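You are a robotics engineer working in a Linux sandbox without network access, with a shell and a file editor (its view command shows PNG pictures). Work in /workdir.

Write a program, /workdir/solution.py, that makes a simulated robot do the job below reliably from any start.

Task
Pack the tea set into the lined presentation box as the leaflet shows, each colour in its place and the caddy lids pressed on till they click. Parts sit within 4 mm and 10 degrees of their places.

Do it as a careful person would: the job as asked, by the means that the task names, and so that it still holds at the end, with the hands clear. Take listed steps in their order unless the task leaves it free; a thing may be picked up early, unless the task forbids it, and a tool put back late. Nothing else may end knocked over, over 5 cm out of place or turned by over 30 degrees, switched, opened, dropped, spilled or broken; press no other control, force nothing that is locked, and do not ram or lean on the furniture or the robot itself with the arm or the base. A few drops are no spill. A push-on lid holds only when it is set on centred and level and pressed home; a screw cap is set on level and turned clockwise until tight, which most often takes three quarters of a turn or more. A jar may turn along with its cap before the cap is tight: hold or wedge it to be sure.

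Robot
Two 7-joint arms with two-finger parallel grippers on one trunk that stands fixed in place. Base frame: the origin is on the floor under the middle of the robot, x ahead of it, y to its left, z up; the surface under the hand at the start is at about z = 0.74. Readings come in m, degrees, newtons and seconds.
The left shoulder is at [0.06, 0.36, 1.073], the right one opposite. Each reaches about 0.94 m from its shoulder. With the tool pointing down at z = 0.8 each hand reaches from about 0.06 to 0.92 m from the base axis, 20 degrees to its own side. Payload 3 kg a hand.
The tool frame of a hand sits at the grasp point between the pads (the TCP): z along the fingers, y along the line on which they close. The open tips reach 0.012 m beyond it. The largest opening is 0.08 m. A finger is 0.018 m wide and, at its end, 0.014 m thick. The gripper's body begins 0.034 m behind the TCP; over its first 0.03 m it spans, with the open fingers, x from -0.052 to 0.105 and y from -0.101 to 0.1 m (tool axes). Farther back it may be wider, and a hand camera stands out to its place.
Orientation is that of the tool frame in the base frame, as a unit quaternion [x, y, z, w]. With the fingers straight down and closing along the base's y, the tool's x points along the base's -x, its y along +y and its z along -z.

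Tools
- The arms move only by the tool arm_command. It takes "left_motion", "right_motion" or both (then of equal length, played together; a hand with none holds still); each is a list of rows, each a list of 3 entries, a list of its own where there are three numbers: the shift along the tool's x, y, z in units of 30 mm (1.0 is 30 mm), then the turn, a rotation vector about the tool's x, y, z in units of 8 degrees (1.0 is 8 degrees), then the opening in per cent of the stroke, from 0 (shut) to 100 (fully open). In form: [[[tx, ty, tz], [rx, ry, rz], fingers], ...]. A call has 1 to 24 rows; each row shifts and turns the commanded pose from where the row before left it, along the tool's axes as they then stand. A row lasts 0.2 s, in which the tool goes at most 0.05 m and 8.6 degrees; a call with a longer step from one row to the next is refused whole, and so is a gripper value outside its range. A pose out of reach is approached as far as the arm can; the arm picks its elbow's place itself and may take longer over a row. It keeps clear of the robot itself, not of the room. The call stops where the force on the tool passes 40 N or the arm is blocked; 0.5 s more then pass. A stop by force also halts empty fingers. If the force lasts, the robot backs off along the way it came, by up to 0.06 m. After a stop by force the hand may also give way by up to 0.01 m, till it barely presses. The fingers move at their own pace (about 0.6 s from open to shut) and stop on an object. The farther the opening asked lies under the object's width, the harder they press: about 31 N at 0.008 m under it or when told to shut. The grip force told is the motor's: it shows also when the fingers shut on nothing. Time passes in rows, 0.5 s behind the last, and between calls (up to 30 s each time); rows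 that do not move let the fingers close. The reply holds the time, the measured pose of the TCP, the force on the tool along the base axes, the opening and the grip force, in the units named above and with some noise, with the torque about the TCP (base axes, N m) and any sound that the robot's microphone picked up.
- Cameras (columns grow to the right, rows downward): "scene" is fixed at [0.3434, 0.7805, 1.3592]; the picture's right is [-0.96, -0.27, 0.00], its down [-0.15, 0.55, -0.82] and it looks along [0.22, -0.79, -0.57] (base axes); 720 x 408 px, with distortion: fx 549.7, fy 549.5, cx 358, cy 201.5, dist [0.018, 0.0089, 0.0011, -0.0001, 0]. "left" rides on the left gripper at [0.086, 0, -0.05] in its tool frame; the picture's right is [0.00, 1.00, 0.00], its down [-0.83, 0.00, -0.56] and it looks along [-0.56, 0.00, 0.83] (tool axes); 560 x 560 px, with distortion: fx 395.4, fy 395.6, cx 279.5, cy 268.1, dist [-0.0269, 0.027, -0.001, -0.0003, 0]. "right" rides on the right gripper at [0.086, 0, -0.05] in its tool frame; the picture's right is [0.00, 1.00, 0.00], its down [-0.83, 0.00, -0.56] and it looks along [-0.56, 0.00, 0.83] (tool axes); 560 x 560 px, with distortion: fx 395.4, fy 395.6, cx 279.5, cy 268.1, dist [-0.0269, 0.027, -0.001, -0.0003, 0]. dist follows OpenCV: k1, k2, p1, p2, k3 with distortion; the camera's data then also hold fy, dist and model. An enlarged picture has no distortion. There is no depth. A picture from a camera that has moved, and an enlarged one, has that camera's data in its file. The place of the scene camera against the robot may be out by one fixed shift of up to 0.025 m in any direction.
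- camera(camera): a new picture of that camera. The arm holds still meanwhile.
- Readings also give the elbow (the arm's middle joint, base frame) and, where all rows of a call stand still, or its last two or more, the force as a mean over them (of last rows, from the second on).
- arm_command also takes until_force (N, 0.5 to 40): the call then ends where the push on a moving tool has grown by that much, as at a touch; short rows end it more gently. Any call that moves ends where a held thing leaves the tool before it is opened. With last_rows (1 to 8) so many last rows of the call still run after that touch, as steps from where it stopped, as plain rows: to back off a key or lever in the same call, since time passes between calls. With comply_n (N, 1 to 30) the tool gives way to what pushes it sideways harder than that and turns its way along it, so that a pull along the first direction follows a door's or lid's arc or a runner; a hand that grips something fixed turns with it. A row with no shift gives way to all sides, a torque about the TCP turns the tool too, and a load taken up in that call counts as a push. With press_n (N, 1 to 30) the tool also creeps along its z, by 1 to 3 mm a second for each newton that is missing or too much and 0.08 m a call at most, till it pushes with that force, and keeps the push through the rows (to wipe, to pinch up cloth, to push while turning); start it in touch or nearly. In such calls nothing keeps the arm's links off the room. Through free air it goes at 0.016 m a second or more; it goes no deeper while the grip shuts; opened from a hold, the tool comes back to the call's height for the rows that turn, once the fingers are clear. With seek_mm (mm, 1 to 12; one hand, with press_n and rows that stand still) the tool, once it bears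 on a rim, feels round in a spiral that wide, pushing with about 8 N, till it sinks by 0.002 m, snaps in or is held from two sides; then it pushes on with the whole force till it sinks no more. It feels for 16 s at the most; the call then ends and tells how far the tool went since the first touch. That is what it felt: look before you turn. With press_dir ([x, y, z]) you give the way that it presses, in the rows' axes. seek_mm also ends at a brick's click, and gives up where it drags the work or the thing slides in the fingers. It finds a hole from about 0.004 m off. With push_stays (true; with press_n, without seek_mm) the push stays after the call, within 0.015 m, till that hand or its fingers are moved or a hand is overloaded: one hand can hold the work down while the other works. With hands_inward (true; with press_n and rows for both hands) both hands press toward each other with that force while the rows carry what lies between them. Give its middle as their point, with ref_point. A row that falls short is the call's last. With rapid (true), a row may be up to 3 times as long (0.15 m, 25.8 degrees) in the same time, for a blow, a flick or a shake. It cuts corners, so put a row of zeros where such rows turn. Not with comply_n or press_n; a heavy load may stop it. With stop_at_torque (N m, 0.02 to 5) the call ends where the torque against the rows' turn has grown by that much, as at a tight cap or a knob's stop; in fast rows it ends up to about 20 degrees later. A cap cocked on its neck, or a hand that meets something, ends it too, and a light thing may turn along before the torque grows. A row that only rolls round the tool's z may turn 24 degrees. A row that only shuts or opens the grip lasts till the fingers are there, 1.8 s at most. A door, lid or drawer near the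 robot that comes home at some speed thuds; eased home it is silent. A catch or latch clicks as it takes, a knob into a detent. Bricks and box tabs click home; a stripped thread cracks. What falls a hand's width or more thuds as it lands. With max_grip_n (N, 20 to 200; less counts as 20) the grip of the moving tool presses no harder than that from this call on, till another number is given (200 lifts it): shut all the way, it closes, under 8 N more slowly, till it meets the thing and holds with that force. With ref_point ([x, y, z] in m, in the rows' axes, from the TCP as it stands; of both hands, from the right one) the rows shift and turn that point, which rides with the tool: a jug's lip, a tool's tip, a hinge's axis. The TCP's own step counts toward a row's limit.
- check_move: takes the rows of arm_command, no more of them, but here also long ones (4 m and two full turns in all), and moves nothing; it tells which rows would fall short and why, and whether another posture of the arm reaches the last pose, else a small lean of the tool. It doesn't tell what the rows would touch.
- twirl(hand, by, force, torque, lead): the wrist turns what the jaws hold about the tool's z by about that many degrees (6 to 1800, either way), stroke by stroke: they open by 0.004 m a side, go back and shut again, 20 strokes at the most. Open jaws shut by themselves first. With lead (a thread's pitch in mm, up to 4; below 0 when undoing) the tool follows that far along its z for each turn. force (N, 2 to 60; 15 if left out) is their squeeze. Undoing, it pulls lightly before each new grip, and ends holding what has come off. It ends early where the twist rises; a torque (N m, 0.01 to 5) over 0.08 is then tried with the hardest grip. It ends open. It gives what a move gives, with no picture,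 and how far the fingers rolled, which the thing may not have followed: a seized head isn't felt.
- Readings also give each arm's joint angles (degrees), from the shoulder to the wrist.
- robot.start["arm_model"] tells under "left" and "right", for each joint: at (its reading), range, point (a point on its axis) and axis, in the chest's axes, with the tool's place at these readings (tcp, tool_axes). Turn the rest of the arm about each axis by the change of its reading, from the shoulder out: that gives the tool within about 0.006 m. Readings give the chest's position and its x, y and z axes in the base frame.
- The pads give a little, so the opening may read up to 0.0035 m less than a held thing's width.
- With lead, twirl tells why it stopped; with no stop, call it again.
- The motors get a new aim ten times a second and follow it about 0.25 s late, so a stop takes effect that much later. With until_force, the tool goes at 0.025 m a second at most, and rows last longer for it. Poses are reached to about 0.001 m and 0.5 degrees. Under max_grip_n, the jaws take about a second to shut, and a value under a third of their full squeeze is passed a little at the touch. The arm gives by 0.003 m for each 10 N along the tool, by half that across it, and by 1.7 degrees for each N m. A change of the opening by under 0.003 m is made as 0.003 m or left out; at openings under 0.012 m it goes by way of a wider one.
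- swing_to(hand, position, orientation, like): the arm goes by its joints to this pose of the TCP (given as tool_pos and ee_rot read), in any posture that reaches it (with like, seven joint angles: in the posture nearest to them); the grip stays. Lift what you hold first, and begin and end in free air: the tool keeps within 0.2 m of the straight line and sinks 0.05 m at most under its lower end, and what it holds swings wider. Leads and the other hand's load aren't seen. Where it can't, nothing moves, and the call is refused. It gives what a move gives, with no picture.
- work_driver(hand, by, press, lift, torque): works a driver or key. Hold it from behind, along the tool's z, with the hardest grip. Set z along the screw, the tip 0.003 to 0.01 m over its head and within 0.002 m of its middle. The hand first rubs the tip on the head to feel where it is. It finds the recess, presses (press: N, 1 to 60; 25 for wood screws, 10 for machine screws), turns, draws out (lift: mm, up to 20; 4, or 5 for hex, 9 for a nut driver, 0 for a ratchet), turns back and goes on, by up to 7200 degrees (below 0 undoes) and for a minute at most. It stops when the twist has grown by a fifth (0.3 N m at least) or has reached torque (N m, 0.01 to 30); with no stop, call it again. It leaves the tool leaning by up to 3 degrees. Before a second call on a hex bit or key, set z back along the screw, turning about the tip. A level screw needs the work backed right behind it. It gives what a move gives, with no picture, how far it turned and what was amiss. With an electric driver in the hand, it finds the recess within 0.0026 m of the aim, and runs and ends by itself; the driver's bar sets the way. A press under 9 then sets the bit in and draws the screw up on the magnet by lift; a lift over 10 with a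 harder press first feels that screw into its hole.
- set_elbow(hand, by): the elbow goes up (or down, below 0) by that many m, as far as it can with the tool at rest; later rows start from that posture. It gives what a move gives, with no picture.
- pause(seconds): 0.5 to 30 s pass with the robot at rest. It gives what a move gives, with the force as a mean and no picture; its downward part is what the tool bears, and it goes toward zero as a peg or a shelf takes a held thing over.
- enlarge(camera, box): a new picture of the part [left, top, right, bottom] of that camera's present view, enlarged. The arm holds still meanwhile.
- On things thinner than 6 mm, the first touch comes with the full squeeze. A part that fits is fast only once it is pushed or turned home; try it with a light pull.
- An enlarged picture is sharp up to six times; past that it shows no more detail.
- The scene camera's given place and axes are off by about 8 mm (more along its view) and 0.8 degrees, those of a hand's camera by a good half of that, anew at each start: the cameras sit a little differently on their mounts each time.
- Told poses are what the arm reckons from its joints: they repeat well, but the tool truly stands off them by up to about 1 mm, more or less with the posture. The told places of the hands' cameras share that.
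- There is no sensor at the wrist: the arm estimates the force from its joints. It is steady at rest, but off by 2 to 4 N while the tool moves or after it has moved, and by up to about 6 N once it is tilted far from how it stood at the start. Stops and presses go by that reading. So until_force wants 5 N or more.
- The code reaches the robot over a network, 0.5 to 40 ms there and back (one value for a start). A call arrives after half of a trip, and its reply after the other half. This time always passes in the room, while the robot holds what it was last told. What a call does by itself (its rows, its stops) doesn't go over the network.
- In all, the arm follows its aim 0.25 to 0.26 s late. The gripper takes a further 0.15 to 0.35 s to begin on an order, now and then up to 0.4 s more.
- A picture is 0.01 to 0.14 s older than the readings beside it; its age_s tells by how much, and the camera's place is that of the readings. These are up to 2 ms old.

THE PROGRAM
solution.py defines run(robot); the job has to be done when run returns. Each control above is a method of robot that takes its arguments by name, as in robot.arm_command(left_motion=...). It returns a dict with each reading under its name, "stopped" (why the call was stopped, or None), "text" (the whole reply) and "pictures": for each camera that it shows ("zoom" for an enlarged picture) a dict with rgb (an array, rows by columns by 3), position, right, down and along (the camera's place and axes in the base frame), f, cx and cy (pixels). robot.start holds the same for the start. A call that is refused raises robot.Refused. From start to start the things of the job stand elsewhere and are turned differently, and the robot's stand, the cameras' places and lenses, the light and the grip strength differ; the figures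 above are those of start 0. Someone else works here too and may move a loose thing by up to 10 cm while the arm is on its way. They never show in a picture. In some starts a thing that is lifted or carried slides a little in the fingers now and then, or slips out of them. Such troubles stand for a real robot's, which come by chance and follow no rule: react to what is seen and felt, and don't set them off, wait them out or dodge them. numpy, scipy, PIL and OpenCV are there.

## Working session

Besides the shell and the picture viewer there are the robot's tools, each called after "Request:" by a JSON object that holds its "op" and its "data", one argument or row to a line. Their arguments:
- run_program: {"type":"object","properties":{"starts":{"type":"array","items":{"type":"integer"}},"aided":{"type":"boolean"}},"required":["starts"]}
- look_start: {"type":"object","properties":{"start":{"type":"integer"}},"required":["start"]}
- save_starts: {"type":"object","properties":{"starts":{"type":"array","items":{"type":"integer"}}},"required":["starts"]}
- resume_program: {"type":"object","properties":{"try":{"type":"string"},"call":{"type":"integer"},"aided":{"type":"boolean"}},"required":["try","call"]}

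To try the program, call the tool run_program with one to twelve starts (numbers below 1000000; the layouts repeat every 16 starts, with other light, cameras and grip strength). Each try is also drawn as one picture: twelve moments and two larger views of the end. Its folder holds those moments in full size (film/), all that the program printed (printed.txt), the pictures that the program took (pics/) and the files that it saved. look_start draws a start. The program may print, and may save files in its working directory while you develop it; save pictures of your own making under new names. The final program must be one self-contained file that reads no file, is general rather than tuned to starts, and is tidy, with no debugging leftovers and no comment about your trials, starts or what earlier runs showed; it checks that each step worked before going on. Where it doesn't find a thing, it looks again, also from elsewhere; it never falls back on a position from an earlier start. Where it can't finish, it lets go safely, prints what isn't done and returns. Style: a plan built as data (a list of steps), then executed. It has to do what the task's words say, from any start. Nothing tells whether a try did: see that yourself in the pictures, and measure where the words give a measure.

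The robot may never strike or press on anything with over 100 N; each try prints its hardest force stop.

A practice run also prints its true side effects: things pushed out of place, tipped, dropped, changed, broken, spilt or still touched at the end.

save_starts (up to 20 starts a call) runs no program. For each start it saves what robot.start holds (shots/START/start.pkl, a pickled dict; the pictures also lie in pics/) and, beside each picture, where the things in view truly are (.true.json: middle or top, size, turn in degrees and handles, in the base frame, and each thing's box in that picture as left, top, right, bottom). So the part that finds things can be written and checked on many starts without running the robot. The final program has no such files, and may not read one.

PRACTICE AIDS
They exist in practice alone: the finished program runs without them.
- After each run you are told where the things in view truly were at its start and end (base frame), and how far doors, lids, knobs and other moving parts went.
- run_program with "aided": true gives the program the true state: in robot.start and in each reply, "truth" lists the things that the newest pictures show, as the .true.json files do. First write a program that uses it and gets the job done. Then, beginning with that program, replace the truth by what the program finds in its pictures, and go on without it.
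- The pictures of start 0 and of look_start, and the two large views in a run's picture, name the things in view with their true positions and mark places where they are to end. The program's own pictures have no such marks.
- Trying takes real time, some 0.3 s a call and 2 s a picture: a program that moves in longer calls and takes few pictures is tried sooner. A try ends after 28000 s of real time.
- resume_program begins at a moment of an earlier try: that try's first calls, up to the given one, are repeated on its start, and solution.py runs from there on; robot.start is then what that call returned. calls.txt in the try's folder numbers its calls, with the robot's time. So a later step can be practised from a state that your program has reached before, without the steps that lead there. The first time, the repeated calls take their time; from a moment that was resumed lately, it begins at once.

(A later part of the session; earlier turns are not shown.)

```bash
cd /workdir && cat src/30_scene.py
```

```text
# ---------------------------------------------------------------------------
# The scene: where everything is
# ---------------------------------------------------------------------------

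TABLE_HEIGHT = 0.74
WORK_AREA = (0.28, -0.56), (1.02, 0.50)
RACK_FLOOR = 5 * MM
RISE = [0, 0, 2 * MM, 0, 0, 0]


class Trouble(Exception):
    """Something did not go as expected; the job looks again and goes on from what it finds."""


class Thing:
    def __init__(self, name, sort, colour=None):
        self.name, self.kind, self.shape, self.colour = name, sort, sort.shape, colour
        self.pose = None        # where it was last seen
        self.lost = True        # it is not there any more, or has not been seen yet
        self.base = None        # the thing in or on which it sits, once it is packed

    @property
    def place(self):
        return self.pose[:3, 3]

    def skin(self):
        return apply(self.pose, self.shape.skin)


def colour_error(found, expected):
    """About 1 where a colour is too far off to be the expected one."""
    error = np.linalg.norm((found - expected) / [0.6, 0.2 + 0.25 * abs(expected[1]), 0.17])
    return error if np.isfinite(error) else 9.0


def best_turn(sort, pose, views, turns):
    """The pose turned about its own axis so that the part's marks show best."""
    if not sort.marks:
        return pose
    poses, answer = pose @ level(0, 0, 0, turns), np.zeros(len(turns))
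    for (points, weights), view in itertools.product(sort.marks, views):
        pixels = view.project(points @ poses[:, :3, :3].transpose(0, 2, 1) + pose[:3, 3])
        values, shown = (view.sample(pixels) / view.eye.wood @ weights).mean(1), view.shows(pixels).all(1)
        if shown.any():
            answer += shown * (values - np.median(values[shown])) / np.linalg.norm(view.origin - pose[:3, 3])
    if len(turns) > 2:
        answer = gaussian_filter1d(answer, 1.5, mode="wrap") - gaussian_filter1d(answer, 10, mode="wrap")
    return poses[answer.argmax()]


class Scene:
    def __init__(self):
        self.table = TABLE_HEIGHT
        self.parts = {name: Thing(name, *look) for name, look in PARTS.items()}
        self.box, self.leaflet, self.rack = Thing("box", BOX), Thing("leaflet", LEAFLET), Thing("rack", RACK)
        self.clutter = np.zeros((0, 3))     # the rough outline of whatever else stands about
        self.taken = np.zeros((0, 2))       # places that are not bare table

    def __getitem__(self, name):
        return self.box if name == "box" else self.parts[name]

    def known(self, but=None):
        things = [self.box, self.leaflet, self.rack, *self.parts.values()]
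        return [thing for thing in things if not thing.lost and thing is not but]

    def obstacles(self, but=None):
        return np.vstack([thing.skin() for thing in self.known(but)])

    def over_box(self, points, margin=0.0):
        return (np.abs(apply(inverse(self.box.pose), points)[..., :2]) < BOX.shape.half + margin).all(-1)

    def seat(self, step, poses=None):
        """Where a step's part belongs, with its base where it is or at one of the given poses."""
        x, y, z, turn = step.seat
        base = self[step.base].pose if poses is None else poses[self[step.base]]
        return level(*apply(base, np.array([x, y, z]) * MM), yaw_of(self.box.pose) + turn)

    def move(self, thing, pose):
        """Note a thing's new pose; what sits in it goes along."""
        for rider in self.parts.values():
            if rider.base is thing:
                self.move(rider, pose @ inverse(thing.pose) @ rider.pose)
        thing.pose, thing.lost = pose, False

    # -- measuring a thing whose place is roughly known

    def floor(self, thing):
        """The height below which a thing's outline is hidden by what it sits in."""
        if thing.base is self.box:
            return self.table + Case.LINING + MM
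        if thing.base is not None:
            return thing.base.place[2] + thing.base.shape.height - 2 * MM
        return self.table + RACK.shape.height if thing.kind is COASTER else 0.0

    def clear_view(self, view, thing, pose):
        """The view without what stands in front of a thing at this pose."""
        view = view.copy()
        distance = np.linalg.norm((pose[:3, 3] - view.origin)[:2])
        for other in self.known(but=thing):
            if other is self.box:
                hides = not self.over_box(pose[:3, 3]) and self.over_box(np.linspace(pose[:3, 3], view.origin)).any()
            elif other in (self.leaflet, self.rack, thing.base):
                hides = False
            else:
                hides = (thing is self.box or other.base is thing
                         or np.linalg.norm((other.place - view.origin)[:2]) < distance - 5 * MM)
            if hides:
                skin = other.skin()
                view.blank(skin[skin[:, 2] >= self.floor(other) - 2 * MM])
        return view

    def measure(self, thing, views, freedom, pose=None):
        """Fit a thing near a pose. The match scores nothing where the colour is not the thing's."""
        pose = thing.pose if pose is None else pose
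        views = [self.clear_view(view, thing, pose) for view in views if view.covers(pose, thing.shape.span)]
        match = fit(thing.shape, pose, views, freedom, floor=self.floor(thing))
        if thing.colour and match.seen:
            found = tint(views, apply(match.pose, thing.kind.paint))
            if np.isfinite(found).all() and colour_error(found, thing.colour) > 1.3:
                return match._replace(score=0.0)
        return match

    def remeasure(self, thing, views, shift=4 * MM):
        """Measure a standing part again, with its turn. Tells whether it was there."""
        match = self.measure(thing, views, standing(thing.kind, shift))
        if match.score < 0.5 or match.seen < 0.25:
            return False
        if thing.kind is PITCHER or thing.kind is POT_LID:
            pose = best_turn(thing.kind, match.pose, [self.clear_view(view, thing, match.pose) for view in views],
                             np.arange(0, 360, 3))
            match = match._replace(pose=pose)
        self.move(thing, match.pose)
        return True

    def measure_box(self, views, shift):
        """Measure the box again. Tells whether it may still be there."""
        pose = raised(self.box.pose, self.table - self.box.place[2])
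        match = self.measure(self.box, views, on_table(shift, 250 * shift) + [RISE], pose)
        if match.score > 0.6 and match.seen > 0.08:
            self.move(self.box, match.pose)
        return match.score > 0.45 or match.seen < 0.15

    def measure_held(self, thing, view, hold):
        """A held part's pose in the tool's frame, or None. It may have slid and swung between the pads."""
        pose, (x, y, z) = view.tool @ hold, view.tool[:3, :3].T
        spin = [np.r_[0, 0, 0, 0.06 * pose[:3, 2]]] if thing.kind is TEAPOT else []
        best = None
        for slide, swing in ((2 * MM, 0.04), (7 * MM, 0.25), (12 * MM, 0.5)):
            freedom = [np.r_[slide * x, 0, 0, 0], np.r_[1.2 * MM * y, 0, 0, 0], np.r_[slide * z, 0, 0, 0],
                       np.r_[0, 0, 0, swing * y]]
            match = fit(thing.shape, pose, [view], freedom + spin, pivot=view.tool[:3, 3])
            if best is None or match.score > best.score + 0.05:
                best = match
            if best.score > 0.85:
                break
        return inverse(view.tool) @ best.pose if best.score > 0.45 else None

    def measure_packed(self, step, views):
        """How a part sits at its seat; None where the views show too little of it."""
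        part = self[step.part]
        match = self.measure(part, views, standing(part.kind, 3 * MM) + [RISE])
        return match if match.seen > 0.15 else None

    def review(self, views, area):
        """Measure again what the views show, and search the area for what is not where it was."""
        if not self.measure_box(views, 6 * MM):
            self.move(self.box, self.find_box(views).pose)
        loose = [thing for thing in self.parts.values() if thing.base is None]
        for thing in loose:
            if not thing.lost and self.measure(thing, views, standing(thing.kind, MM)).seen > 0.7:
                thing.lost = not self.remeasure(thing, views)
        for in_box in (False, True):
            self.search([thing for thing in loose if thing.lost], views, area, in_box)

    # -- searching

    def find_box(self, views):
        chart = Chart(*WORK_AREA, 4 * MM)
        field = edge_field(views, chart, self.table + Case.LINING)
        poses = propose(BOX.shape, field, chart, self.table, 3, np.arange(0, 360, 4))
        matches = [fit(BOX.shape, pose, views, on_table(8 * MM, 2)) for pose in poses]
        best = max(matches, key=lambda match: match.score * min(match.seen, 1), default=None)
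        if not best or best.score < 0.2:
            raise Trouble("the box was not found")
        return best

    def find_leaflet(self, views):
        chart = Chart(*WORK_AREA, 4 * MM)
        poses = propose(LEAFLET.shape, edge_field(views, chart, self.table + 5 * MM), chart, self.table, 12,
                        np.arange(-40, 41, 2))
        freedom = [[8 * MM, 0, 0, 0, 0, 0], [0, 60 * MM, 0, 0, 0, 0], [0, 0, 0, 0, 0, 0.025]]
        matches = [fit(LEAFLET.shape, pose, views, freedom) for pose in poses]
        best = max(matches, key=lambda match: match.score * min(match.seen, 1), default=None)
        if best and best.score > 0.55:
            self.move(self.leaflet, fit(LEAFLET.shape, best.pose, views, on_table(12 * MM, 0.5)).pose)

    def sightings(self, sort, views, chart, fields, foot):
        """Matches of one kind of part standing at this height, each with its colour."""
        top = round(foot + sort.shape.plan[0][0, 2], 3)
        if top not in fields:
            fields[top] = edge_field(views, chart, top)
        yaws = np.arange(0, 180, 4) if isinstance(sort.shape, Angular) else [0]
        for pose in propose(sort.shape, fields[top], chart, foot, 28 if sort is CUP else 14, yaws):
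            in_box = self.over_box(pose[:3, 3])
            if in_box != (foot > self.table + RACK_FLOOR + MM):
                continue
            pose = best_turn(sort, pose, views, np.arange(0, 360, 180 if sort is SCOOP else 3))
            match = fit(sort.shape, pose, views, standing(sort, 2.5 * MM), floor=in_box * (self.table + Case.LINING))
            if match.score > 0.5 and match.seen > 0.45:
                yield match, tint(views, apply(match.pose, sort.paint))

    def search(self, things, views, area, in_box=False):
        """Share the best sightings out among lost parts: one spot each, the nearer to where it was, the better."""
        chart, fields, offers = Chart(*area, 1.5 * MM), {}, []
        for sort in {id(thing.kind): thing.kind for thing in things}.values():
            feet = (Case.FLOOR, Case.LINING) if in_box else (RACK_FLOOR if sort is COASTER else 0,)
            for foot in feet:
                for match, colour in self.sightings(sort, views, chart, fields, self.table + foot):
                    offers += [(thing, match, colour) for thing in things if thing.kind is sort]
        spots, best = [], {}
        for thing, match, colour in offers:
            place = match.pose[:3, 3]
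            if colour_error(colour, thing.colour) > 1 or any(
                    overlap(other, place) for other in self.parts.values() if not other.lost):
                continue
            away = np.linalg.norm((place - (self.box if thing.pose is None else thing).place)[:2])
            worth = 1 + match.score - 0.3 * colour_error(colour, thing.colour) - 2 * away * (thing.kind is CUP)
            spot = next((k for k, other in enumerate(spots) if np.linalg.norm(other - place[:2]) < 14 * MM), len(spots))
            if spot == len(spots):
                spots.append(place[:2])
            key = things.index(thing), spot
            if worth > best.get(key, (0,))[0]:
                best[key] = worth, match.pose
        table = np.zeros((len(things), len(spots)))
        for key, (worth, _) in best.items():
            table[key] = worth
        for key in zip(*linear_sum_assignment(-table)):
            if key in best:
                self.move(things[key[0]], best[key][1])

    def find_rack(self):
        """The rack lies under the coasters; they are numbered along it."""
        coasters = [thing for thing in self.parts.values() if thing.kind is COASTER and not thing.lost]
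        if coasters:
            poses = sorted((thing.pose for thing in coasters), key=lambda pose: pose[:3, 3] @ coasters[0].pose[:3, 0])
            for thing, pose in zip(coasters, poses):
                thing.pose = pose
            self.move(self.rack, level(*np.mean(poses, 0)[:2, 3], self.table, yaw_of(poses[0])))

    def take_stock(self, views):
        """Calibrate each camera on the box, then find the leaflet, the parts and whatever else stands about."""
        groups = [[view for view in views if view.eye is eye] for eye in dict.fromkeys(view.eye for view in views)]
        poses = []
        for group in groups:
            match = calibrate(group, BOX.shape, self.find_box(group).pose, 0.01)
            if match.score < 0.7:
                raise Trouble("the box was not found")
            poses.append(match.pose)
        if abs(np.mean(poses, 0)[2, 3] - self.table) > 3 * MM:
            self.table = np.mean(poses, 0)[2, 3]
        for group, pose in zip(groups, poses):
            self.move(self.box, calibrate(group, BOX.shape, raised(pose, self.table - pose[2, 3]), 0).pose)
            self.learn_wood(group)
        self.find_leaflet(views)
        self.search(list(self.parts.values()), views, WORK_AREA)
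        self.find_rack()
        self.carve(views)

    def learn_wood(self, views):
        """The table's colour in one camera's pictures."""
        grid = np.stack(np.meshgrid(np.arange(0.33, 0.85, 0.02), np.arange(-0.36, 0.38, 0.02), self.table), -1)
        grid = grid.reshape(-1, 3)[~self.over_box(grid.reshape(-1, 3), 0.03)]
        views[0].eye.wood = np.median(np.vstack([colours(view, grid) for view in views]), 0)

    def carve(self, views):
        """Outline whatever else stands about: the space through which no view sees the bare table."""
        chart = Chart(np.array(WORK_AREA[0]) - 0.06, np.array(WORK_AREA[1]) + 0.04, 6 * MM)
        cells = chart.places(*np.indices(chart.shape))
        explained = cKDTree(self.obstacles()[:, :2]).query(cells, distance_upper_bound=0.02)[0] < 13 * MM
        solid, layers, cross = ~explained, [], cv2.getStructuringElement(cv2.MORPH_CROSS, (3, 3))
        for height in np.arange(0, 0.125, 0.012):
            for view in views:
                flat, seen = view.flatten(chart, self.table + height)
                hue = np.log((flat + 8) / (view.eye.wood + 8)) @ OPPONENT
                glare = (flat[..., 0] > 235) & (flat[..., 2] < flat[..., 0] - 25) & (flat[..., 1] > 190)
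                solid = solid & ~(seen & (glare | (np.abs(hue) < [0.9, 0.07, 0.11]).all(2)))
            solid = cv2.morphologyEx(solid.astype(np.uint8), cv2.MORPH_OPEN, cross) > 0
            if not layers:
                self.taken = cells[solid]
                solid = solid & ~verge(solid)
            wide = cv2.dilate(solid.astype(np.uint8), cross)
            shell = cells[wide > cv2.erode(wide, cross)]
            layers.append(np.c_[shell, np.full(len(shell), self.table + height + 6 * MM)])
        self.clutter = np.vstack(layers)


def verge(solid):
    """The strip of a chart just beyond the table's near and left edges, where nothing stands."""
    rows, columns = np.indices(solid.shape)
    near, left = np.argmax(solid.mean(1) < 0.6), solid.shape[1] - np.argmax(solid.mean(0)[::-1] < 0.6)
    return (rows < near + 2) | ((columns >= left - 2) & (columns < left + 6))


def standing(sort, shift):
    """The freedom of a part that stands upright."""
    return on_table(shift, 5 if sort.turns else 0)


def overlap(thing, place):
    """Whether a sighting at this place is just the known thing."""
    return np.linalg.norm((thing.place - place)[:2]) < (12 if thing.kind is COASTER else 20) * MM
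```

```bash
cd /workdir && cat src/40_reach.py src/50_planner.py
```

```text
# ---------------------------------------------------------------------------
# Reach and room: which poses a hand can take, and how it gets from one to another.
# A stance is a tool pose as (x, y, z, yaw, pitch, roll), with the yaw counted the way the wrist has to turn.
# ---------------------------------------------------------------------------

HAND_BOXES = np.array([
    [[-20, -101, -70], [20, 101, -34]], [[-32, -101, -107], [32, 101, -70]], [[-52, -17, -77], [-20, 17, -40]],
    [[73, -14, -80], [110, 14, -42]], [[20, -6, -100], [80, 6, -70]], [[-70, -70, -280], [70, 70, -107]]]) * MM
RELEASE_PLAYS = np.array([12, 6, 2.4]) * MM


def pose_of(stances):
    return frame(attitude(stances[..., 3:]), stances[..., :3])


def between(start, end, stride, turn):
    """Evenly spaced stances after the start, up to the end, no further apart than the stride and the turn."""
    change = end - start
    count = int(max(np.linalg.norm(change[:3]) / stride, np.linalg.norm(change[3:]) / turn)) + 1
    return np.linspace(start, end, count + 1)[1:]


def gaps(points, tools, boxes, limit):
    """For each tool pose, the least gap between the points and boxes that ride with it, up to a limit."""
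    def within(columns, low, high):
        return columns[:, ((columns > low[:, None]) & (columns < high[:, None])).all(0)]

    least = np.full(len(tools), limit)
    if not len(tools):
        return least
    back, boxes = tools[:, :3, :3].transpose(0, 2, 1), np.asarray(boxes)
    halves, middles = (boxes[:, 1] - boxes[:, 0]) / 2, boxes.mean(1) @ back + tools[:, None, :3, 3]
    extents = (halves + limit) @ np.abs(back)
    lows, highs = (middles - extents).min(0), (middles + extents).max(0)
    nearby = within(np.ascontiguousarray(points.T), lows.min(0), highs.max(0))
    for k, half in enumerate(halves):
        near = within(nearby, lows[k], highs[k])
        for first in range(0, near.shape[1], 1000):
            local = back @ near[:, first:first + 1000] - back @ middles[:, k, :, None]
            least = np.minimum(least, (np.abs(local) - half[:, None]).max(1).min(1))
    return least


def crowding(gap):
    """The price of working with so small a gap."""
    return np.interp(gap / MM, [1.5, 2.5, 4, 7], [5, 2.2, 0.7, 0], left=np.inf)


class Arm:
    """The reach of one arm with its elbow up."""
    UPPER, FORE, FLANGE, OFFSET = 0.3266, 0.3928, 0.207, 0.088

    def __init__(self, shoulder):
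        self.shoulder, self.side = np.array(shoulder), np.sign(shoulder[1])

    def forearm(self, wrist):
        span = np.linalg.norm(wrist, axis=-1)
        bend = np.arccos(np.clip((span ** 2 + self.FORE ** 2 - self.UPPER ** 2) / (2 * span * self.FORE), -1, 1))
        slope = (np.arcsin(wrist[..., 2] / span) - bend - np.radians(12.1))[..., None]
        return np.cos(slope) * unit(wrist * [1, 1, 0]) + np.sin(slope) * UP

    def posture(self, tools):
        """The wrist's place as seen from the shoulder, and the angles of its three joints."""
        ahead = tools[..., :3, 2]
        flange = tools[..., :3, 3] - self.FLANGE * ahead - self.shoulder
        across = unit(np.cross(ahead, flange * [1, 1, 0]))
        out = np.cross(across, ahead)
        forearm = self.forearm(flange - self.OFFSET * out)
        bend = np.arctan2(dot(forearm, out), dot(forearm, ahead))
        swing = np.arctan2(dot(forearm, across), np.maximum(dot(forearm, out), 0.25))
        twist = np.degrees(np.arctan2(dot(tools[..., :3, 0], across), -dot(tools[..., :3, 0], out)) + swing)
        wrist = flange - self.OFFSET * (np.cos(swing)[..., None] * out + np.sin(swing)[..., None] * across)
        return wrist, np.degrees(swing), np.degrees(bend), wrap(self.side * twist + 45) - 45

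    def strain(self, tools):
        """The price of holding these poses; infinite where the arm can't."""
        wrist, swing, bend, twist = self.posture(tools)
        return (np.interp(np.linalg.norm(wrist, axis=-1), [0.2, 0.69, 0.71, 0.7178], [0, 0, 0.6, 2], np.inf, np.inf)
                + np.interp(np.abs(swing), [15, 45], [0, 2], right=np.inf)
                + np.interp(bend, [-15, 0, 12], [6, 3, 0], left=np.inf)
                + np.interp(np.abs(twist + 45), [140, 159], [0, 1], right=np.inf)
                + np.interp(self.side * tools[..., 1, 3], [-0.28, -0.1], [1, 0], left=np.inf))

    def stance(self, tools):
        angles = angles_of(tools[..., :3, :3])
        out = tools[..., :3, 3] - self.shoulder
        middle = np.degrees(np.arctan2(out[..., 1], out[..., 0])) - 45 * self.side
        angles[..., 0] = middle + wrap(angles[..., 0] - middle)
        return np.concatenate([tools[..., :3, 3], angles], -1)

    def drawn_in(self, stance, radius):
        """The stance moved toward the shoulder till it is within this radius of it."""
        out = (stance[:3] - self.shoulder)[:2]
        return np.r_[self.shoulder[:2] + out * min(1, radius / np.linalg.norm(out)), stance[2:]]


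class Room:
    """What a hand has to keep off: the table, things at given poses, and the clutter, whose outline is only rough."""

    def __init__(self, scene, poses):
        points = np.vstack([np.zeros(3)] + [apply(pose, thing.shape.skin) for thing, pose in poses.items()]) - MM * UP
        self.table, self.points, self.clutter = scene.table, np.asfortranarray(points), np.asfortranarray(scene.clutter)
        self.tall = cKDTree(self.points[self.points[:, 2] > self.table + 0.035])

    def gap(self, tools, boxes, limit):
        boxes, rise = np.asarray(boxes), tools[:, 2, :3]
        lowest = (rise @ boxes.sum(1).T - np.abs(rise) @ (boxes[:, 1] - boxes[:, 0]).T).min(1) / 2 + tools[:, 2, 3]
        return np.minimum(gaps(self.points, tools, boxes, limit), lowest - self.table + MM)

    def body_gap(self, arm, tools, limit):
        wrist = arm.shoulder + arm.posture(tools)[0]
        return np.minimum(self.gap(tools, HAND_BOXES, limit), self.tall.query(wrist, distance_upper_bound=0.1)[0] - 0.075)

    def rate(self, arm, tools, grasps, letting_go=False):
        """The price of gripping or letting go at each tool pose, and the opening that leaves the most room there."""
        plays, ease = (RELEASE_PLAYS, 1.2 * MM) if letting_go else (grasps.plays, 0)
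        price, opening = arm.strain(tools), np.zeros(len(tools))
        live = np.isfinite(price)
        if live.any():
            price[live] += crowding(self.body_gap(arm, tools[live], 7 * MM))
            live = np.isfinite(price)
        if live.any():
            fingers = [finger_boxes(grasps.width + play) for play in plays]
            room = np.array([self.gap(tools[live], boxes, min(play / 2 + MM, 7 * MM))
                             for boxes, play in zip(fingers, plays)])
            clutter = gaps(self.clutter, tools[live], [*HAND_BOXES, *fingers[0]], 10 * MM)
            price[live] += crowding(room.max(0) + ease) + np.interp(clutter / MM, [-10, 0, 10], [7, 3, 0])
            opening[live] = grasps.width + plays[room.argmax(0)]
        return price, opening

    def route(self, arm, start, goal, boxes, loaded):
        """Stances from one tool pose to another: up, across as low as is safe, and down. The boxes ride along."""
        start, goal = arm.stance(start), arm.stance(goal)
        best, best_price = None, np.inf
        lowest = self.table + 0.06 - (np.vstack([corners(box) for box in boxes]) @ attitude(start[3:])[2]).min()
        for height, (detour, radius), upright in itertools.product(
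                (0, 0.02, 0.04, 0.07, 0.11, 0.16, 0.23), enumerate((1.0, 0.76, 0.68, 0.6)), (False, True)):
            price = 8 * height + 0.3 * detour + 0.2 * upright
            if price >= best_price or (upright and loaded):
                continue
            first, last = (np.r_[end[:2], max(end[2], lowest + height), end[3:]] for end in (start, goal))
            across = [first, arm.drawn_in(first, radius), arm.drawn_in(last, radius), last]
            if upright:
                across[1:3] = [stance * [1, 1, 1, 1, 0, 0] for stance in across[1:3]]
            stances = np.vstack([between(a, b, 0.02, 7) for a, b in zip(across, across[1:])])
            tools = pose_of(stances)
            price += np.minimum(arm.strain(tools).max() / 3, 20) + 20 * (np.abs(arm.stance(tools) - stances).max() > 90)
            if price < best_price:
                gap = min(self.body_gap(arm, tools, 0.02).min(), self.gap(tools, boxes, 0.02).min())
                clutter = gaps(self.clutter, tools, [*HAND_BOXES, *boxes], 0.02).min()
                price += np.interp(gap / MM, [-10, 2, 8, 20], [60, 8, 3, 0]) + np.interp(clutter / MM, [0, 20], [4, 0])
            if price < best_price:
                best, best_price = [start, *across, goal], price
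        if best_price > 18:
            raise Trouble("there is no clear way for the hand")
        return best


# ---------------------------------------------------------------------------
# Choosing the next move
# ---------------------------------------------------------------------------

# A pick is a way to take a part up; if it isn't direct, the part is set down on the table to be taken anew.
Pick = namedtuple("Pick", "price step hand grasps tool hold opening direct", defaults=(False,))
# A put is a way to set the held part down at a pose; it is let go `drop` above that.
Put = namedtuple("Put", "price pose opening drop")

REGRIP_PRICE = 3.0
ANY_TURN = np.arange(0, 360, 10)


def cheapest(options):
    return min((option for option in options if option and np.isfinite(option.price)),
               key=lambda option: option.price, default=None)


class Planner:
    def __init__(self, scene, hands):
        self.scene, self.hands = scene, hands

    def room(self, part=None, packed=(), without=()):
        """The room round a part as it is now, or as it will be once some steps are done."""
        poses = {thing: thing.pose for thing in self.scene.known(but=part) if thing not in without}
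        for step in packed:
            if self.scene[step.part] is not part:
                poses[self.scene[step.part]] = self.scene.seat(step, poses)
        return Room(self.scene, poses)

    def seats(self, step, turns):
        """The poses at which a step's part may be let go, and how far above its seat they are."""
        drops = np.repeat(sorted({0, step.slack * MM}), len(turns))
        return self.scene.seat(step) @ level(0, 0, 0, np.resize(turns, len(drops))), drops

    def rate_picks(self, part, hand, grasps, room):
        tools = part.pose @ grasps.tools
        price, opening = room.rate(hand.arm, tools, grasps)
        price += crowding(gaps(part.shape.skin, inverse(grasps.holds), HAND_BOXES, 7 * MM))
        if grasps.rough and np.isfinite(price).any():
            bulk = [[part.shape.skin.min(0), part.shape.skin.max(0)]]
            price += 4 * (gaps(room.points, tools @ grasps.holds, bulk, MM) < 0)
        return price + grasps.prices + hand.effort(tools), opening

    def rate_seat(self, step, hand, grasps, room):
        """The price of packing the part with each of these grasps."""
        turns = self.scene[step.part].kind.turns
        poses, drops = self.seats(step, turns or (0,))
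        prices = np.min([room.rate(hand.arm, raised(pose, drop) @ grasps.tools, grasps, True)[0] + 0.7 * (drop > 0)
                         for pose, drop in zip(poses, drops)], 0)
        return prices if turns else np.full(len(prices), prices.min())

    def search(self, step, room, onward, limit=np.inf):
        """The cheapest pick below a limit, where onward(hand, grasps, prices) adds the price of what follows."""
        part, best = self.scene[step.part], None
        for grasps, hand in itertools.product(part.kind.grasps, self.hands):
            if grasps.prices.min() >= limit:
                break
            price, opening = self.rate_picks(part, hand, grasps, room)
            if price.min() < limit:
                price = price + onward(hand, grasps, price)
            k = price.argmin()
            if price[k] < limit:
                limit = price[k]
                best = Pick(limit, step, hand, grasps, part.pose @ grasps.tools[k], grasps.holds[k], opening[k])
        return best

    def any_pick(self, step, room):
        return self.search(step, room, lambda *_: 0)

    def direct(self, step):
        room = self.room(self.scene[step.part])
        pick = self.search(step, room, lambda hand, grasps, _:
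                           np.inf if grasps.rough else self.rate_seat(step, hand, grasps, room))
        return pick and pick._replace(direct=True)

    def ideal(self, step):
        """The hand and grasp that will pack a step's part best; the tool is given in the part's frame."""
        part = self.scene[step.part]
        room, best = self.room(part, [other for other in PLAN if other.stage < step.stage]), None
        for grasps, hand in itertools.product(part.kind.grasps, self.hands):
            if not grasps.rough and not (best and grasps.prices.min() >= best.price):
                price = grasps.prices + self.rate_seat(step, hand, grasps, room)
                k = price.argmin()
                best = cheapest([best, Pick(price[k], step, hand, grasps, grasps.tools[k], grasps.holds[k], None)])
        return best

    def relay(self, step, limit=np.inf):
        """The best way to bring a part to where it is easier to take."""
        part, ideal = self.scene[step.part], self.ideal(step)
        extra = REGRIP_PRICE + (ideal.price if ideal else 0)

        def onward(hand, grasps, prices):
            put = self.rest(step, hand, grasps, grasps.holds[prices.argmin()], ideal)
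            return np.where(np.arange(len(prices)) == prices.argmin(), put.price if put else np.inf, np.inf)

        pick = self.search(step, self.room(part), onward, limit - extra)
        return pick and pick._replace(price=pick.price + extra)

    def seat(self, step, hand, grasps, hold):
        """The best way to pack the part that the hand holds; `hold` is the part's pose in the tool's frame."""
        part = self.scene[step.part]
        poses, drops = self.seats(step, part.kind.turns or ANY_TURN)
        if part.kind.turns is None:
            poses = poses @ level(0, 0, 0, wrap(yaw_of(hand.tool @ hold) - yaw_of(poses[0])))
        tools = raised(poses, drops) @ inverse(hold)
        price, opening = self.room(part).rate(hand.arm, tools, grasps, True)
        return cheapest(map(Put, price + 0.7 * (drops > 0) + hand.effort(tools), poses, opening, drops))

    def free_spots(self, part, room, hands):
        """Open places on the table, well apart, each with its price."""
        chart = Chart((0.36, -0.36), (0.82, 0.36), 0.015)
        spots = chart.places(*np.indices(chart.shape)).reshape(-1, 2)
        free = cKDTree(np.vstack([room.points[:, :2], self.scene.taken])).query(spots)[0] - part.shape.span
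        price = np.interp(free, [0.015, 0.04, 0.08], [3, 0.8, 0], left=np.inf)
        price += np.linalg.norm(spots - part.place[:2], axis=1)
        for hand in hands:
            price += np.interp(np.linalg.norm(spots - hand.arm.shoulder[:2], axis=1), [0.35, 0.48, 0.72, 0.8],
                               [1, 0, 0, 1], right=np.inf)
        while np.isfinite(price.min()):
            spot = spots[price.argmin()]
            yield spot, price.min()
            price[np.linalg.norm(spots - spot, axis=1) < 0.07] = np.inf

    def rest(self, step, hand, grasps, hold, ideal):
        """The best way to set the held part down on the table, so that its ideal grasp can take it from there."""
        part, best = self.scene[step.part], None
        room = self.room(part)
        spots = self.free_spots(part, room, [hand, ideal.hand] if ideal else [hand])
        for spot, spot_price in itertools.islice(spots, 10):
            if best and spot_price >= best.price - 0.3:
                break
            poses = level(*spot, self.scene.table, ANY_TURN)
            price, opening = room.rate(hand.arm, poses @ inverse(hold), grasps, True)
            if ideal:
                onward = room.rate(ideal.hand.arm, poses @ ideal.tool, ideal.grasps)[0]
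                price += onward if part.kind.turns else onward.min()
            price += spot_price + np.abs(wrap(ANY_TURN - yaw_of(part.pose))) / 600
            best = cheapest([best, *map(Put, price, poses, opening, itertools.repeat(0))])
        return best

    def early(self, stage):
        """A pick that fetches a later part now, because the packed box would be in the way of the hand by then."""
        for step in PLAN:
            part = self.scene[step.part]
            if step.stage > stage and part.base is None and not part.lost:
                then = self.any_pick(step, self.room(part, [other for other in PLAN if other.stage <= step.stage]))
                if not then or then.price > 7:
                    now = self.any_pick(step, self.room(part))
                    pick = now and (not then or now.price < then.price - 2) and self.relay(step)
                    if pick:
                        return pick
        return None

    def unblock(self, step):
        """A pick that takes away a loose part which is in the way of the hand."""
        part = self.scene[step.part]
        loose = {self.scene[other.part]: other for other in PLAN if other is not step
                 and not self.scene[other.part].lost and self.scene[other.part].base is None}
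        pick = self.any_pick(step, self.room(part, without=loose))
        for thing, other in loose.items() if pick else ():
            if gaps(thing.skin(), pick.tool[None], [*HAND_BOXES, *finger_boxes(pick.opening)], 7 * MM) < 4 * MM:
                away = self.relay(other)
                if away:
                    return away
        return None

    def choose(self, steps):
        """The pick that gets on best with these steps: the first that is easy, or else the least hard."""
        options = []
        for step in steps:
            pick = self.direct(step)
            if not pick or pick.price > REGRIP_PRICE + 1:
                pick = self.relay(step, pick.price if pick else np.inf) or pick
            if pick and pick.price < 7:
                return pick
            options.append(pick)
        return cheapest(options) or next(filter(None, map(self.unblock, steps)), None)
```

```bash
cd /workdir && cat src/60_hand.py src/70_job.py
```

```text
# ---------------------------------------------------------------------------
# A hand: its moves, its grip and its camera
# ---------------------------------------------------------------------------

FULL_OPENING = 80 * MM
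CAMERA_PLACE, CAMERA_SQUINT = np.array([86, 0, -50]) * MM, 34.2
TOUCH_N = 7

# grasps: the family of grasps that holds the part;  hold: the part's pose in the tool's frame
Load = namedtuple("Load", "step part grasps hold")


class Hand:
    def __init__(self, robot, name):
        self.robot, self.name, self.eye, self.load = robot, name, Eye(), None
        self.arm = Arm(np.add(robot.start["chest position"], robot.start["arm_model"][name]["point"][0]))
        self.home = pose_of(np.array([0.38, 0.47 * self.arm.side, 1.08, 0, 0, 0]))
        self.opening = FULL_OPENING
        self.read(robot.start)

    def read(self, reply):
        self.tool = frame(Rotation.from_quat(reply[self.name + "_ee_rot"]).as_matrix(), reply[self.name + "_tool_pos"])
        self.width, self.heard = reply[self.name + "_grip_width"], reply.get("heard") or ""

    def near(self, tool, distance, angle):
        change = inverse(self.tool) @ tool
        return (np.linalg.norm(change[:3, 3]) < distance
                and np.degrees(Rotation.from_matrix(change[:3, :3]).magnitude()) < angle)

    def effort(self, tools):
        """A small price for going to each pose, so that of equal choices the nearest one wins."""
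        change = self.arm.stance(tools) - self.arm.stance(self.tool)
        way, turn = np.linalg.norm(change[..., :2], axis=-1), np.linalg.norm(change[..., 3:], axis=-1)
        return way + turn / 500 + 0.4 * ((way > 0.01) | (turn > 4))

    def holding(self):
        return -5 * MM < self.width - self.load.grasps.width < 4 * MM and self.width > 2 * MM

    def boxes(self):
        """The fingers and their load, in the tool's frame."""
        if not self.load:
            return finger_boxes(max(self.width, self.opening))
        skin = apply(self.load.hold, self.load.part.shape.skin)
        return np.vstack([finger_boxes(self.width), [[skin.min(0), skin.max(0)]]])

    def play(self, poses, **options):
        """Go through these poses, a row each. Tells whether the arm was stopped on the way."""
        steps = inverse(np.vstack([[self.tool], poses[:-1]])) @ poses
        turns = np.degrees(Rotation.from_matrix(steps[:, :3, :3]).as_rotvec())
        fingers = float(min(100, 100 * self.opening / FULL_OPENING))
        rows = [[(step[:3, 3] / 0.03).tolist(), (turn / 8).tolist(), fingers] for step, turn in zip(steps, turns)]
        for first in range(0, len(rows), 24):
            try:
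                reply = self.robot.arm_command(**{self.name + "_motion": rows[first:first + 24]}, **options)
            except self.robot.Refused as refusal:
                raise Trouble(f"a move was refused: {refusal}") from refusal
            self.read(reply)
            if self.load and not self.holding():
                raise Trouble(f"the {self.load.part.name} slipped out of the fingers")
            if reply["stopped"]:
                return True
        return False

    def follow(self, stances, stride=0.045):
        """Go through free air by way of these stances, with a short rest at each, and make sure of the arrival."""
        goal = pose_of(stances[-1])
        for _ in range(3):
            way = [self.arm.stance(self.tool)]
            for stance in stances:
                if np.abs((stance - way[-1]) / [MM, MM, MM, 1, 1, 1]).max() > 1:
                    way += [*between(way[-1], stance, stride, 7.2), stance]
            if self.play(pose_of(np.array(way[1:] + way[-1:]))):
                raise Trouble("the hand met something on its way")
            if self.near(goal, 3 * MM, 1.5):
                return
            if not self.near(goal, 0.05, 20):
                break
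            stances = stances[-1:]
        raise Trouble("the hand did not get to where it was sent")

    def lift(self, height, stride=0.012):
        self.follow([self.arm.stance(raised(self.tool, height))], stride)

    def slide(self, poses, stride, force=TOUCH_N):
        """Go gently through these poses till something is felt. Tells whether something was."""
        stances = self.arm.stance(np.array([self.tool, *poses]))
        way = np.vstack([between(a, b, stride, 2) for a, b in zip(stances, stances[1:])])
        return self.play(pose_of(way), until_force=force)

    def lower(self, tool, stride):
        """Get right above a pose and go down to it. Tells whether something was felt on the way."""
        return self.slide([raised(tool, max(0, self.tool[2, 3] - tool[2, 3] - MM)), tool], stride)

    def grip(self, opening):
        self.opening = opening
        self.play(self.tool[None])

    def look(self):
        """A picture, taken once the arm has come to rest."""
        picture = self.robot.camera(camera=self.name)["pictures"][self.name]
        return View(picture, self.eye, self.tool, self.width)

    def viewpoint(self, target, distance, yaw, elevation):
        """The tool pose from which the camera looks down at a target; the yaw counts toward the arm's own side."""
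        rotation = attitude([yaw * self.arm.side, 90 - elevation - CAMERA_SQUINT, 0])
        along = turn_matrix([0, -CAMERA_SQUINT, 0])[:, 2]
        return frame(rotation, target - rotation @ (CAMERA_PLACE + distance * along))


# ---------------------------------------------------------------------------
# The job
# ---------------------------------------------------------------------------

# Each hand's views of the table: (x, y toward its own side, distance, yaw, elevation)
SURVEY = [(0.45, 0.24, 0.42, 0, 80), (0.78, 0.27, 0.45, 0, 62), (0.76, 0.03, 0.46, -25, 60),
          (0.50, 0.00, 0.40, -70, 75), (0.80, 0.02, 0.40, -185, 88), (0.82, 0.32, 0.40, -170, 88)]
# Views of one place: (yaw, elevation)
GLANCES = [(0, 75), (-75, 75), (-165, 85), (0, 58), (40, 65), (-40, 62), (-120, 80)]

HOVER = 70 * MM         # a part is looked at from this far above its grasp
POISE = 28 * MM         # and, with its seat, from this far above where the two first touch
SEATED = 2.5 * MM       # a part that stops higher than this above its seat has caught on something
CLICK_N = (22, 30)
TRIES = 7


class Job:
    def __init__(self, robot):
        self.hands = [Hand(robot, "left"), Hand(robot, "right")]
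        self.scene = Scene()
        self.planner = Planner(self.scene, self.hands)
        self.setbacks = dict.fromkeys(PLAN, 0)

    # -- getting about and looking

    def go(self, hand, tool):
        room = self.planner.room(hand.load and hand.load.part)
        hand.follow(room.route(hand.arm, hand.tool, tool, hand.boxes(), bool(hand.load)))

    def park(self, hand):
        if not hand.near(hand.home, 0.02, 10):
            self.go(hand, hand.home)

    def travel(self, hand, tool):
        """Take one hand somewhere, with the other out of its way."""
        self.park(self.hands[1 - self.hands.index(hand)])
        self.go(hand, tool)

    def view_from(self, hand, tool):
        self.travel(hand, tool)
        view = hand.look()
        if hand.load:
            view.blank(apply(hand.tool, corners(hand.boxes()[-1], 4 * MM)))
        return view

    def survey(self, shift=0.0):
        views = []
        for hand in self.hands:
            hand.opening = FULL_OPENING
            views += [self.view_from(hand, hand.viewpoint([x + shift, y * hand.arm.side, self.scene.table], *angle))
                      for x, y, *angle in SURVEY]
        return views

    def glance(self, place, count, hand=None):
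        """A few views of one place, from different sides."""
        hand = hand or min(self.hands, key=lambda hand: np.linalg.norm(hand.arm.shoulder - place))
        tools = np.array([hand.viewpoint([*place[:2], self.scene.table], 0.33, *angle) for angle in GLANCES])
        price = hand.arm.strain(tools) + 9 * (self.planner.room().body_gap(hand.arm, tools, 0.03) < 0.02)
        return [self.view_from(hand, tool) for tool in tools[price < 3][:count]]

    def take_stock(self):
        for shift in (0.0, -0.04, 0.02):
            try:
                return self.scene.take_stock(self.survey(shift))
            except Trouble as trouble:
                print(f"{trouble}; looking again")
        raise Trouble("the table could not be made out")

    def find(self, part):
        """Look for a part round where it last was, and failing that, all over the table."""
        if part.pose is not None:
            self.scene.review(self.glance(part.place, 3), (part.place[:2] - 0.17, part.place[:2] + 0.17))
        if part.lost:
            self.scene.review(self.survey(-0.02), WORK_AREA)
        if part.lost:
            raise Trouble(f"the {part.name} was not found")

    # -- taking a part up

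    def approach(self, pick):
        """Look at the part from above its grasp and choose the grasp again, till the choice stands."""
        part = self.scene[pick.step.part]
        for _ in range(3):
            hand, hand.opening = pick.hand, pick.opening
            if not self.scene.remeasure(part, [self.view_from(hand, raised(pick.tool, HOVER))]):
                part.lost = True
                raise Trouble(f"the {part.name} is not where it was")
            again = self.planner.direct(pick.step) if pick.direct else self.planner.relay(pick.step)
            if not again or again.price > pick.price + REGRIP_PRICE:
                break
            pick = again
            if pick.hand is hand and hand.near(raised(pick.tool, HOVER), 15 * MM, 12):
                return pick
        raise Trouble(f"the {part.name} needs another grasp")

    def take(self, pick):
        hand, part = pick.hand, self.scene[pick.step.part]
        if abs(pick.opening - hand.opening) > MM:
            hand.grip(pick.opening)
        if hand.lower(raised(pick.tool, 26 * MM), 5 * MM) or hand.lower(pick.tool, 3 * MM):
            if hand.tool[2, 3] > pick.tool[2, 3] + 2 * MM:
                part.lost = True
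                raise Trouble(f"the hand met something above the {part.name}")
        hand.grip(0)
        hand.load = Load(pick.step, part, pick.grasps, inverse(pick.tool) @ part.pose)
        if not hand.holding():
            hand.load, part.lost = None, True
            hand.grip(pick.opening)
            raise Trouble(f"the {part.name} was not gripped")
        hand.lift(0.03)

    # -- setting it down

    def let_go(self, hand, opening, pose):
        part, hand.load = hand.load.part, None
        self.scene.move(part, pose)
        hand.grip(opening)
        hand.lift(HOVER)

    def set_aside(self, hand):
        """Stand the held part on a free spot of the table."""
        step, part, grasps, hold = hand.load
        for _ in range(4):
            put = self.planner.rest(step, hand, grasps, hold, self.planner.ideal(step))
            if not put:
                break
            tool = put.pose @ inverse(hold)
            self.travel(hand, raised(tool, 0.05))
            if not hand.lower(raised(tool, 14 * MM), 5 * MM):
                hand.lower(raised(tool, -3 * MM), 2.5 * MM)
                return self.let_go(hand, put.opening, put.pose)
            self.scene.taken = np.vstack([self.scene.taken, put.pose[:2, 3]])
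            hand.lift(0.04)
        raise Trouble(f"there is no room to set the {part.name} down")

    def sight_seat(self, hand):
        """Measure the held part and what it goes into, both in one picture."""
        step, part, _, hold = hand.load
        view, base = hand.look(), self.scene[step.base]
        hold = self.scene.measure_held(part, view, hold)
        if hold is None:
            return False
        hand.load = hand.load._replace(hold=hold)
        view.blank(apply(hand.tool @ hold, part.shape.skin * 1.04))
        if base is self.scene.box:
            found = self.scene.measure_box([view], 2 * MM) or self.scene.measure_box([view], 10 * MM)
        else:
            match = self.scene.measure(base, [view], standing(base.kind, 3 * MM) + [RISE])
            found = match.score > 0.5
            if found:
                self.scene.move(base, match.pose)
        if not found:
            self.scene.review(self.glance(self.scene.box.place, 2, hand), WORK_AREA)
        return True

    def insert(self, hand, put):
        """Lower the held part into its seat, and press it home if it clicks. Tells whether it went in."""
        step, seat = hand.load.step, put.pose @ inverse(hand.load.hold)
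        if hand.lower(raised(seat, (step.entry + 6) * MM), 5 * MM):
            return False
        hand.lower(raised(seat, put.drop or -2.5 * MM), 2 * MM)
        if hand.tool[2, 3] - seat[2, 3] > SEATED + max(put.drop, 1.5 * MM * step.click):
            return False
        for force in CLICK_N if step.click else ():
            hand.slide([raised(hand.tool, -force * 0.5 * MM)], MM, force)
            if "snap" in hand.heard or "click" in hand.heard:
                return True
        return not step.click

    def pack(self, hand):
        step, part, grasps, _ = hand.load

        def poise():
            put = self.planner.seat(step, hand, grasps, hand.load.hold)
            return put, put and raised(put.pose, step.entry * MM + POISE) @ inverse(hand.load.hold)

        for _ in range(4):
            put, above = poise()
            if not put:
                break
            self.travel(hand, above)
            if not self.sight_seat(hand):
                break
            put, above = poise()
            if put and hand.near(above, 8 * MM, 5):
                if self.insert(hand, put):
                    self.let_go(hand, put.opening, put.pose)
                    part.base = self.scene[step.base]
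                    return self.confirm(step, [hand.look()])
                hand.lift(above[2, 3] - hand.tool[2, 3])
        self.set_aside(hand)
        raise Trouble(f"the {part.name} did not go in")

    def confirm(self, step, views):
        """Make sure that a packed part sits at its seat."""
        part, match = self.scene[step.part], self.scene.measure_packed(step, views)
        if match and (match.score < 0.4 or np.linalg.norm(match.pose[:3, 3] - self.scene.seat(step)[:3, 3]) > 3.5 * MM):
            part.base, part.lost = None, True
            raise Trouble(f"the {part.name} does not sit right")
        if match:
            self.scene.move(part, match.pose)

    # -- working through the plan

    def recover(self):
        """After a setback: free the hands and raise them clear of the things."""
        for hand in self.hands:
            if hand.load and not hand.holding():
                part, pose, hand.load = hand.load.part, hand.tool @ hand.load.hold, None
                part.pose, part.lost = level(*pose[:2, 3], self.scene.table), True
            if hand.tool[2, 3] < self.scene.table + 0.11:
                hand.lift(self.scene.table + 0.12 - hand.tool[2, 3])
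            if hand.load:
                self.set_aside(hand)

    def due(self, stage):
        """The steps of a stage that are not done, can be done, and have not been given up."""
        return [step for step in PLAN if step.stage == stage and self.scene[step.part].base is None
                and (step.base == "box" or self.scene[step.base].base) and self.setbacks[step] < TRIES]

    def work(self, stage):
        looked_ahead = False
        while steps := self.due(stage):
            step = steps[0]
            try:
                self.recover()
                if self.scene[step.part].lost:
                    self.find(self.scene[step.part])
                pick = None if looked_ahead else self.planner.early(stage)
                looked_ahead = not pick
                pick = pick or self.planner.choose([step for step in steps if not self.scene[step.part].lost])
                if not pick:
                    self.setbacks[step] += TRIES // 2
                    self.scene[step.part].lost = True
                    raise Trouble(f"there is no way to take the {step.part}")
                step = pick.step if pick.step in steps else step
                pick = self.approach(pick)
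                self.take(pick)
                if pick.direct:
                    self.pack(pick.hand)
                else:
                    self.setbacks[step] += 0.5
                    self.set_aside(pick.hand)
            except Trouble as trouble:
                print(trouble)
                self.setbacks[step] += 1

    def inspect(self):
        """Look the box over. Tells whether all that was packed still sits right."""
        self.recover()
        views, fine = self.glance(self.scene.box.place, 3), True
        self.scene.review(views, WORK_AREA)
        for step in PLAN:
            if self.scene[step.part].base:
                try:
                    self.confirm(step, views)
                except Trouble as trouble:
                    print(trouble)
                    fine = False
        return fine

    def execute(self):
        self.take_stock()
        for _ in range(3):
            for stage in sorted({step.stage for step in PLAN}):
                self.work(stage)
            if self.inspect():
                break

    def withdraw(self):
        self.recover()
        for hand in self.hands:
            hand.opening = FULL_OPENING
            self.park(hand)


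def run(robot):
    job = Job(robot)
    for task in (job.execute, job.withdraw):
        try:
            task()
        except Trouble as trouble:
            print(trouble)
    left = [step.part for step in PLAN if job.scene[step.part].base is None]
    print("Not packed: " + ", ".join(left) if left else "The tea set is packed.")
```

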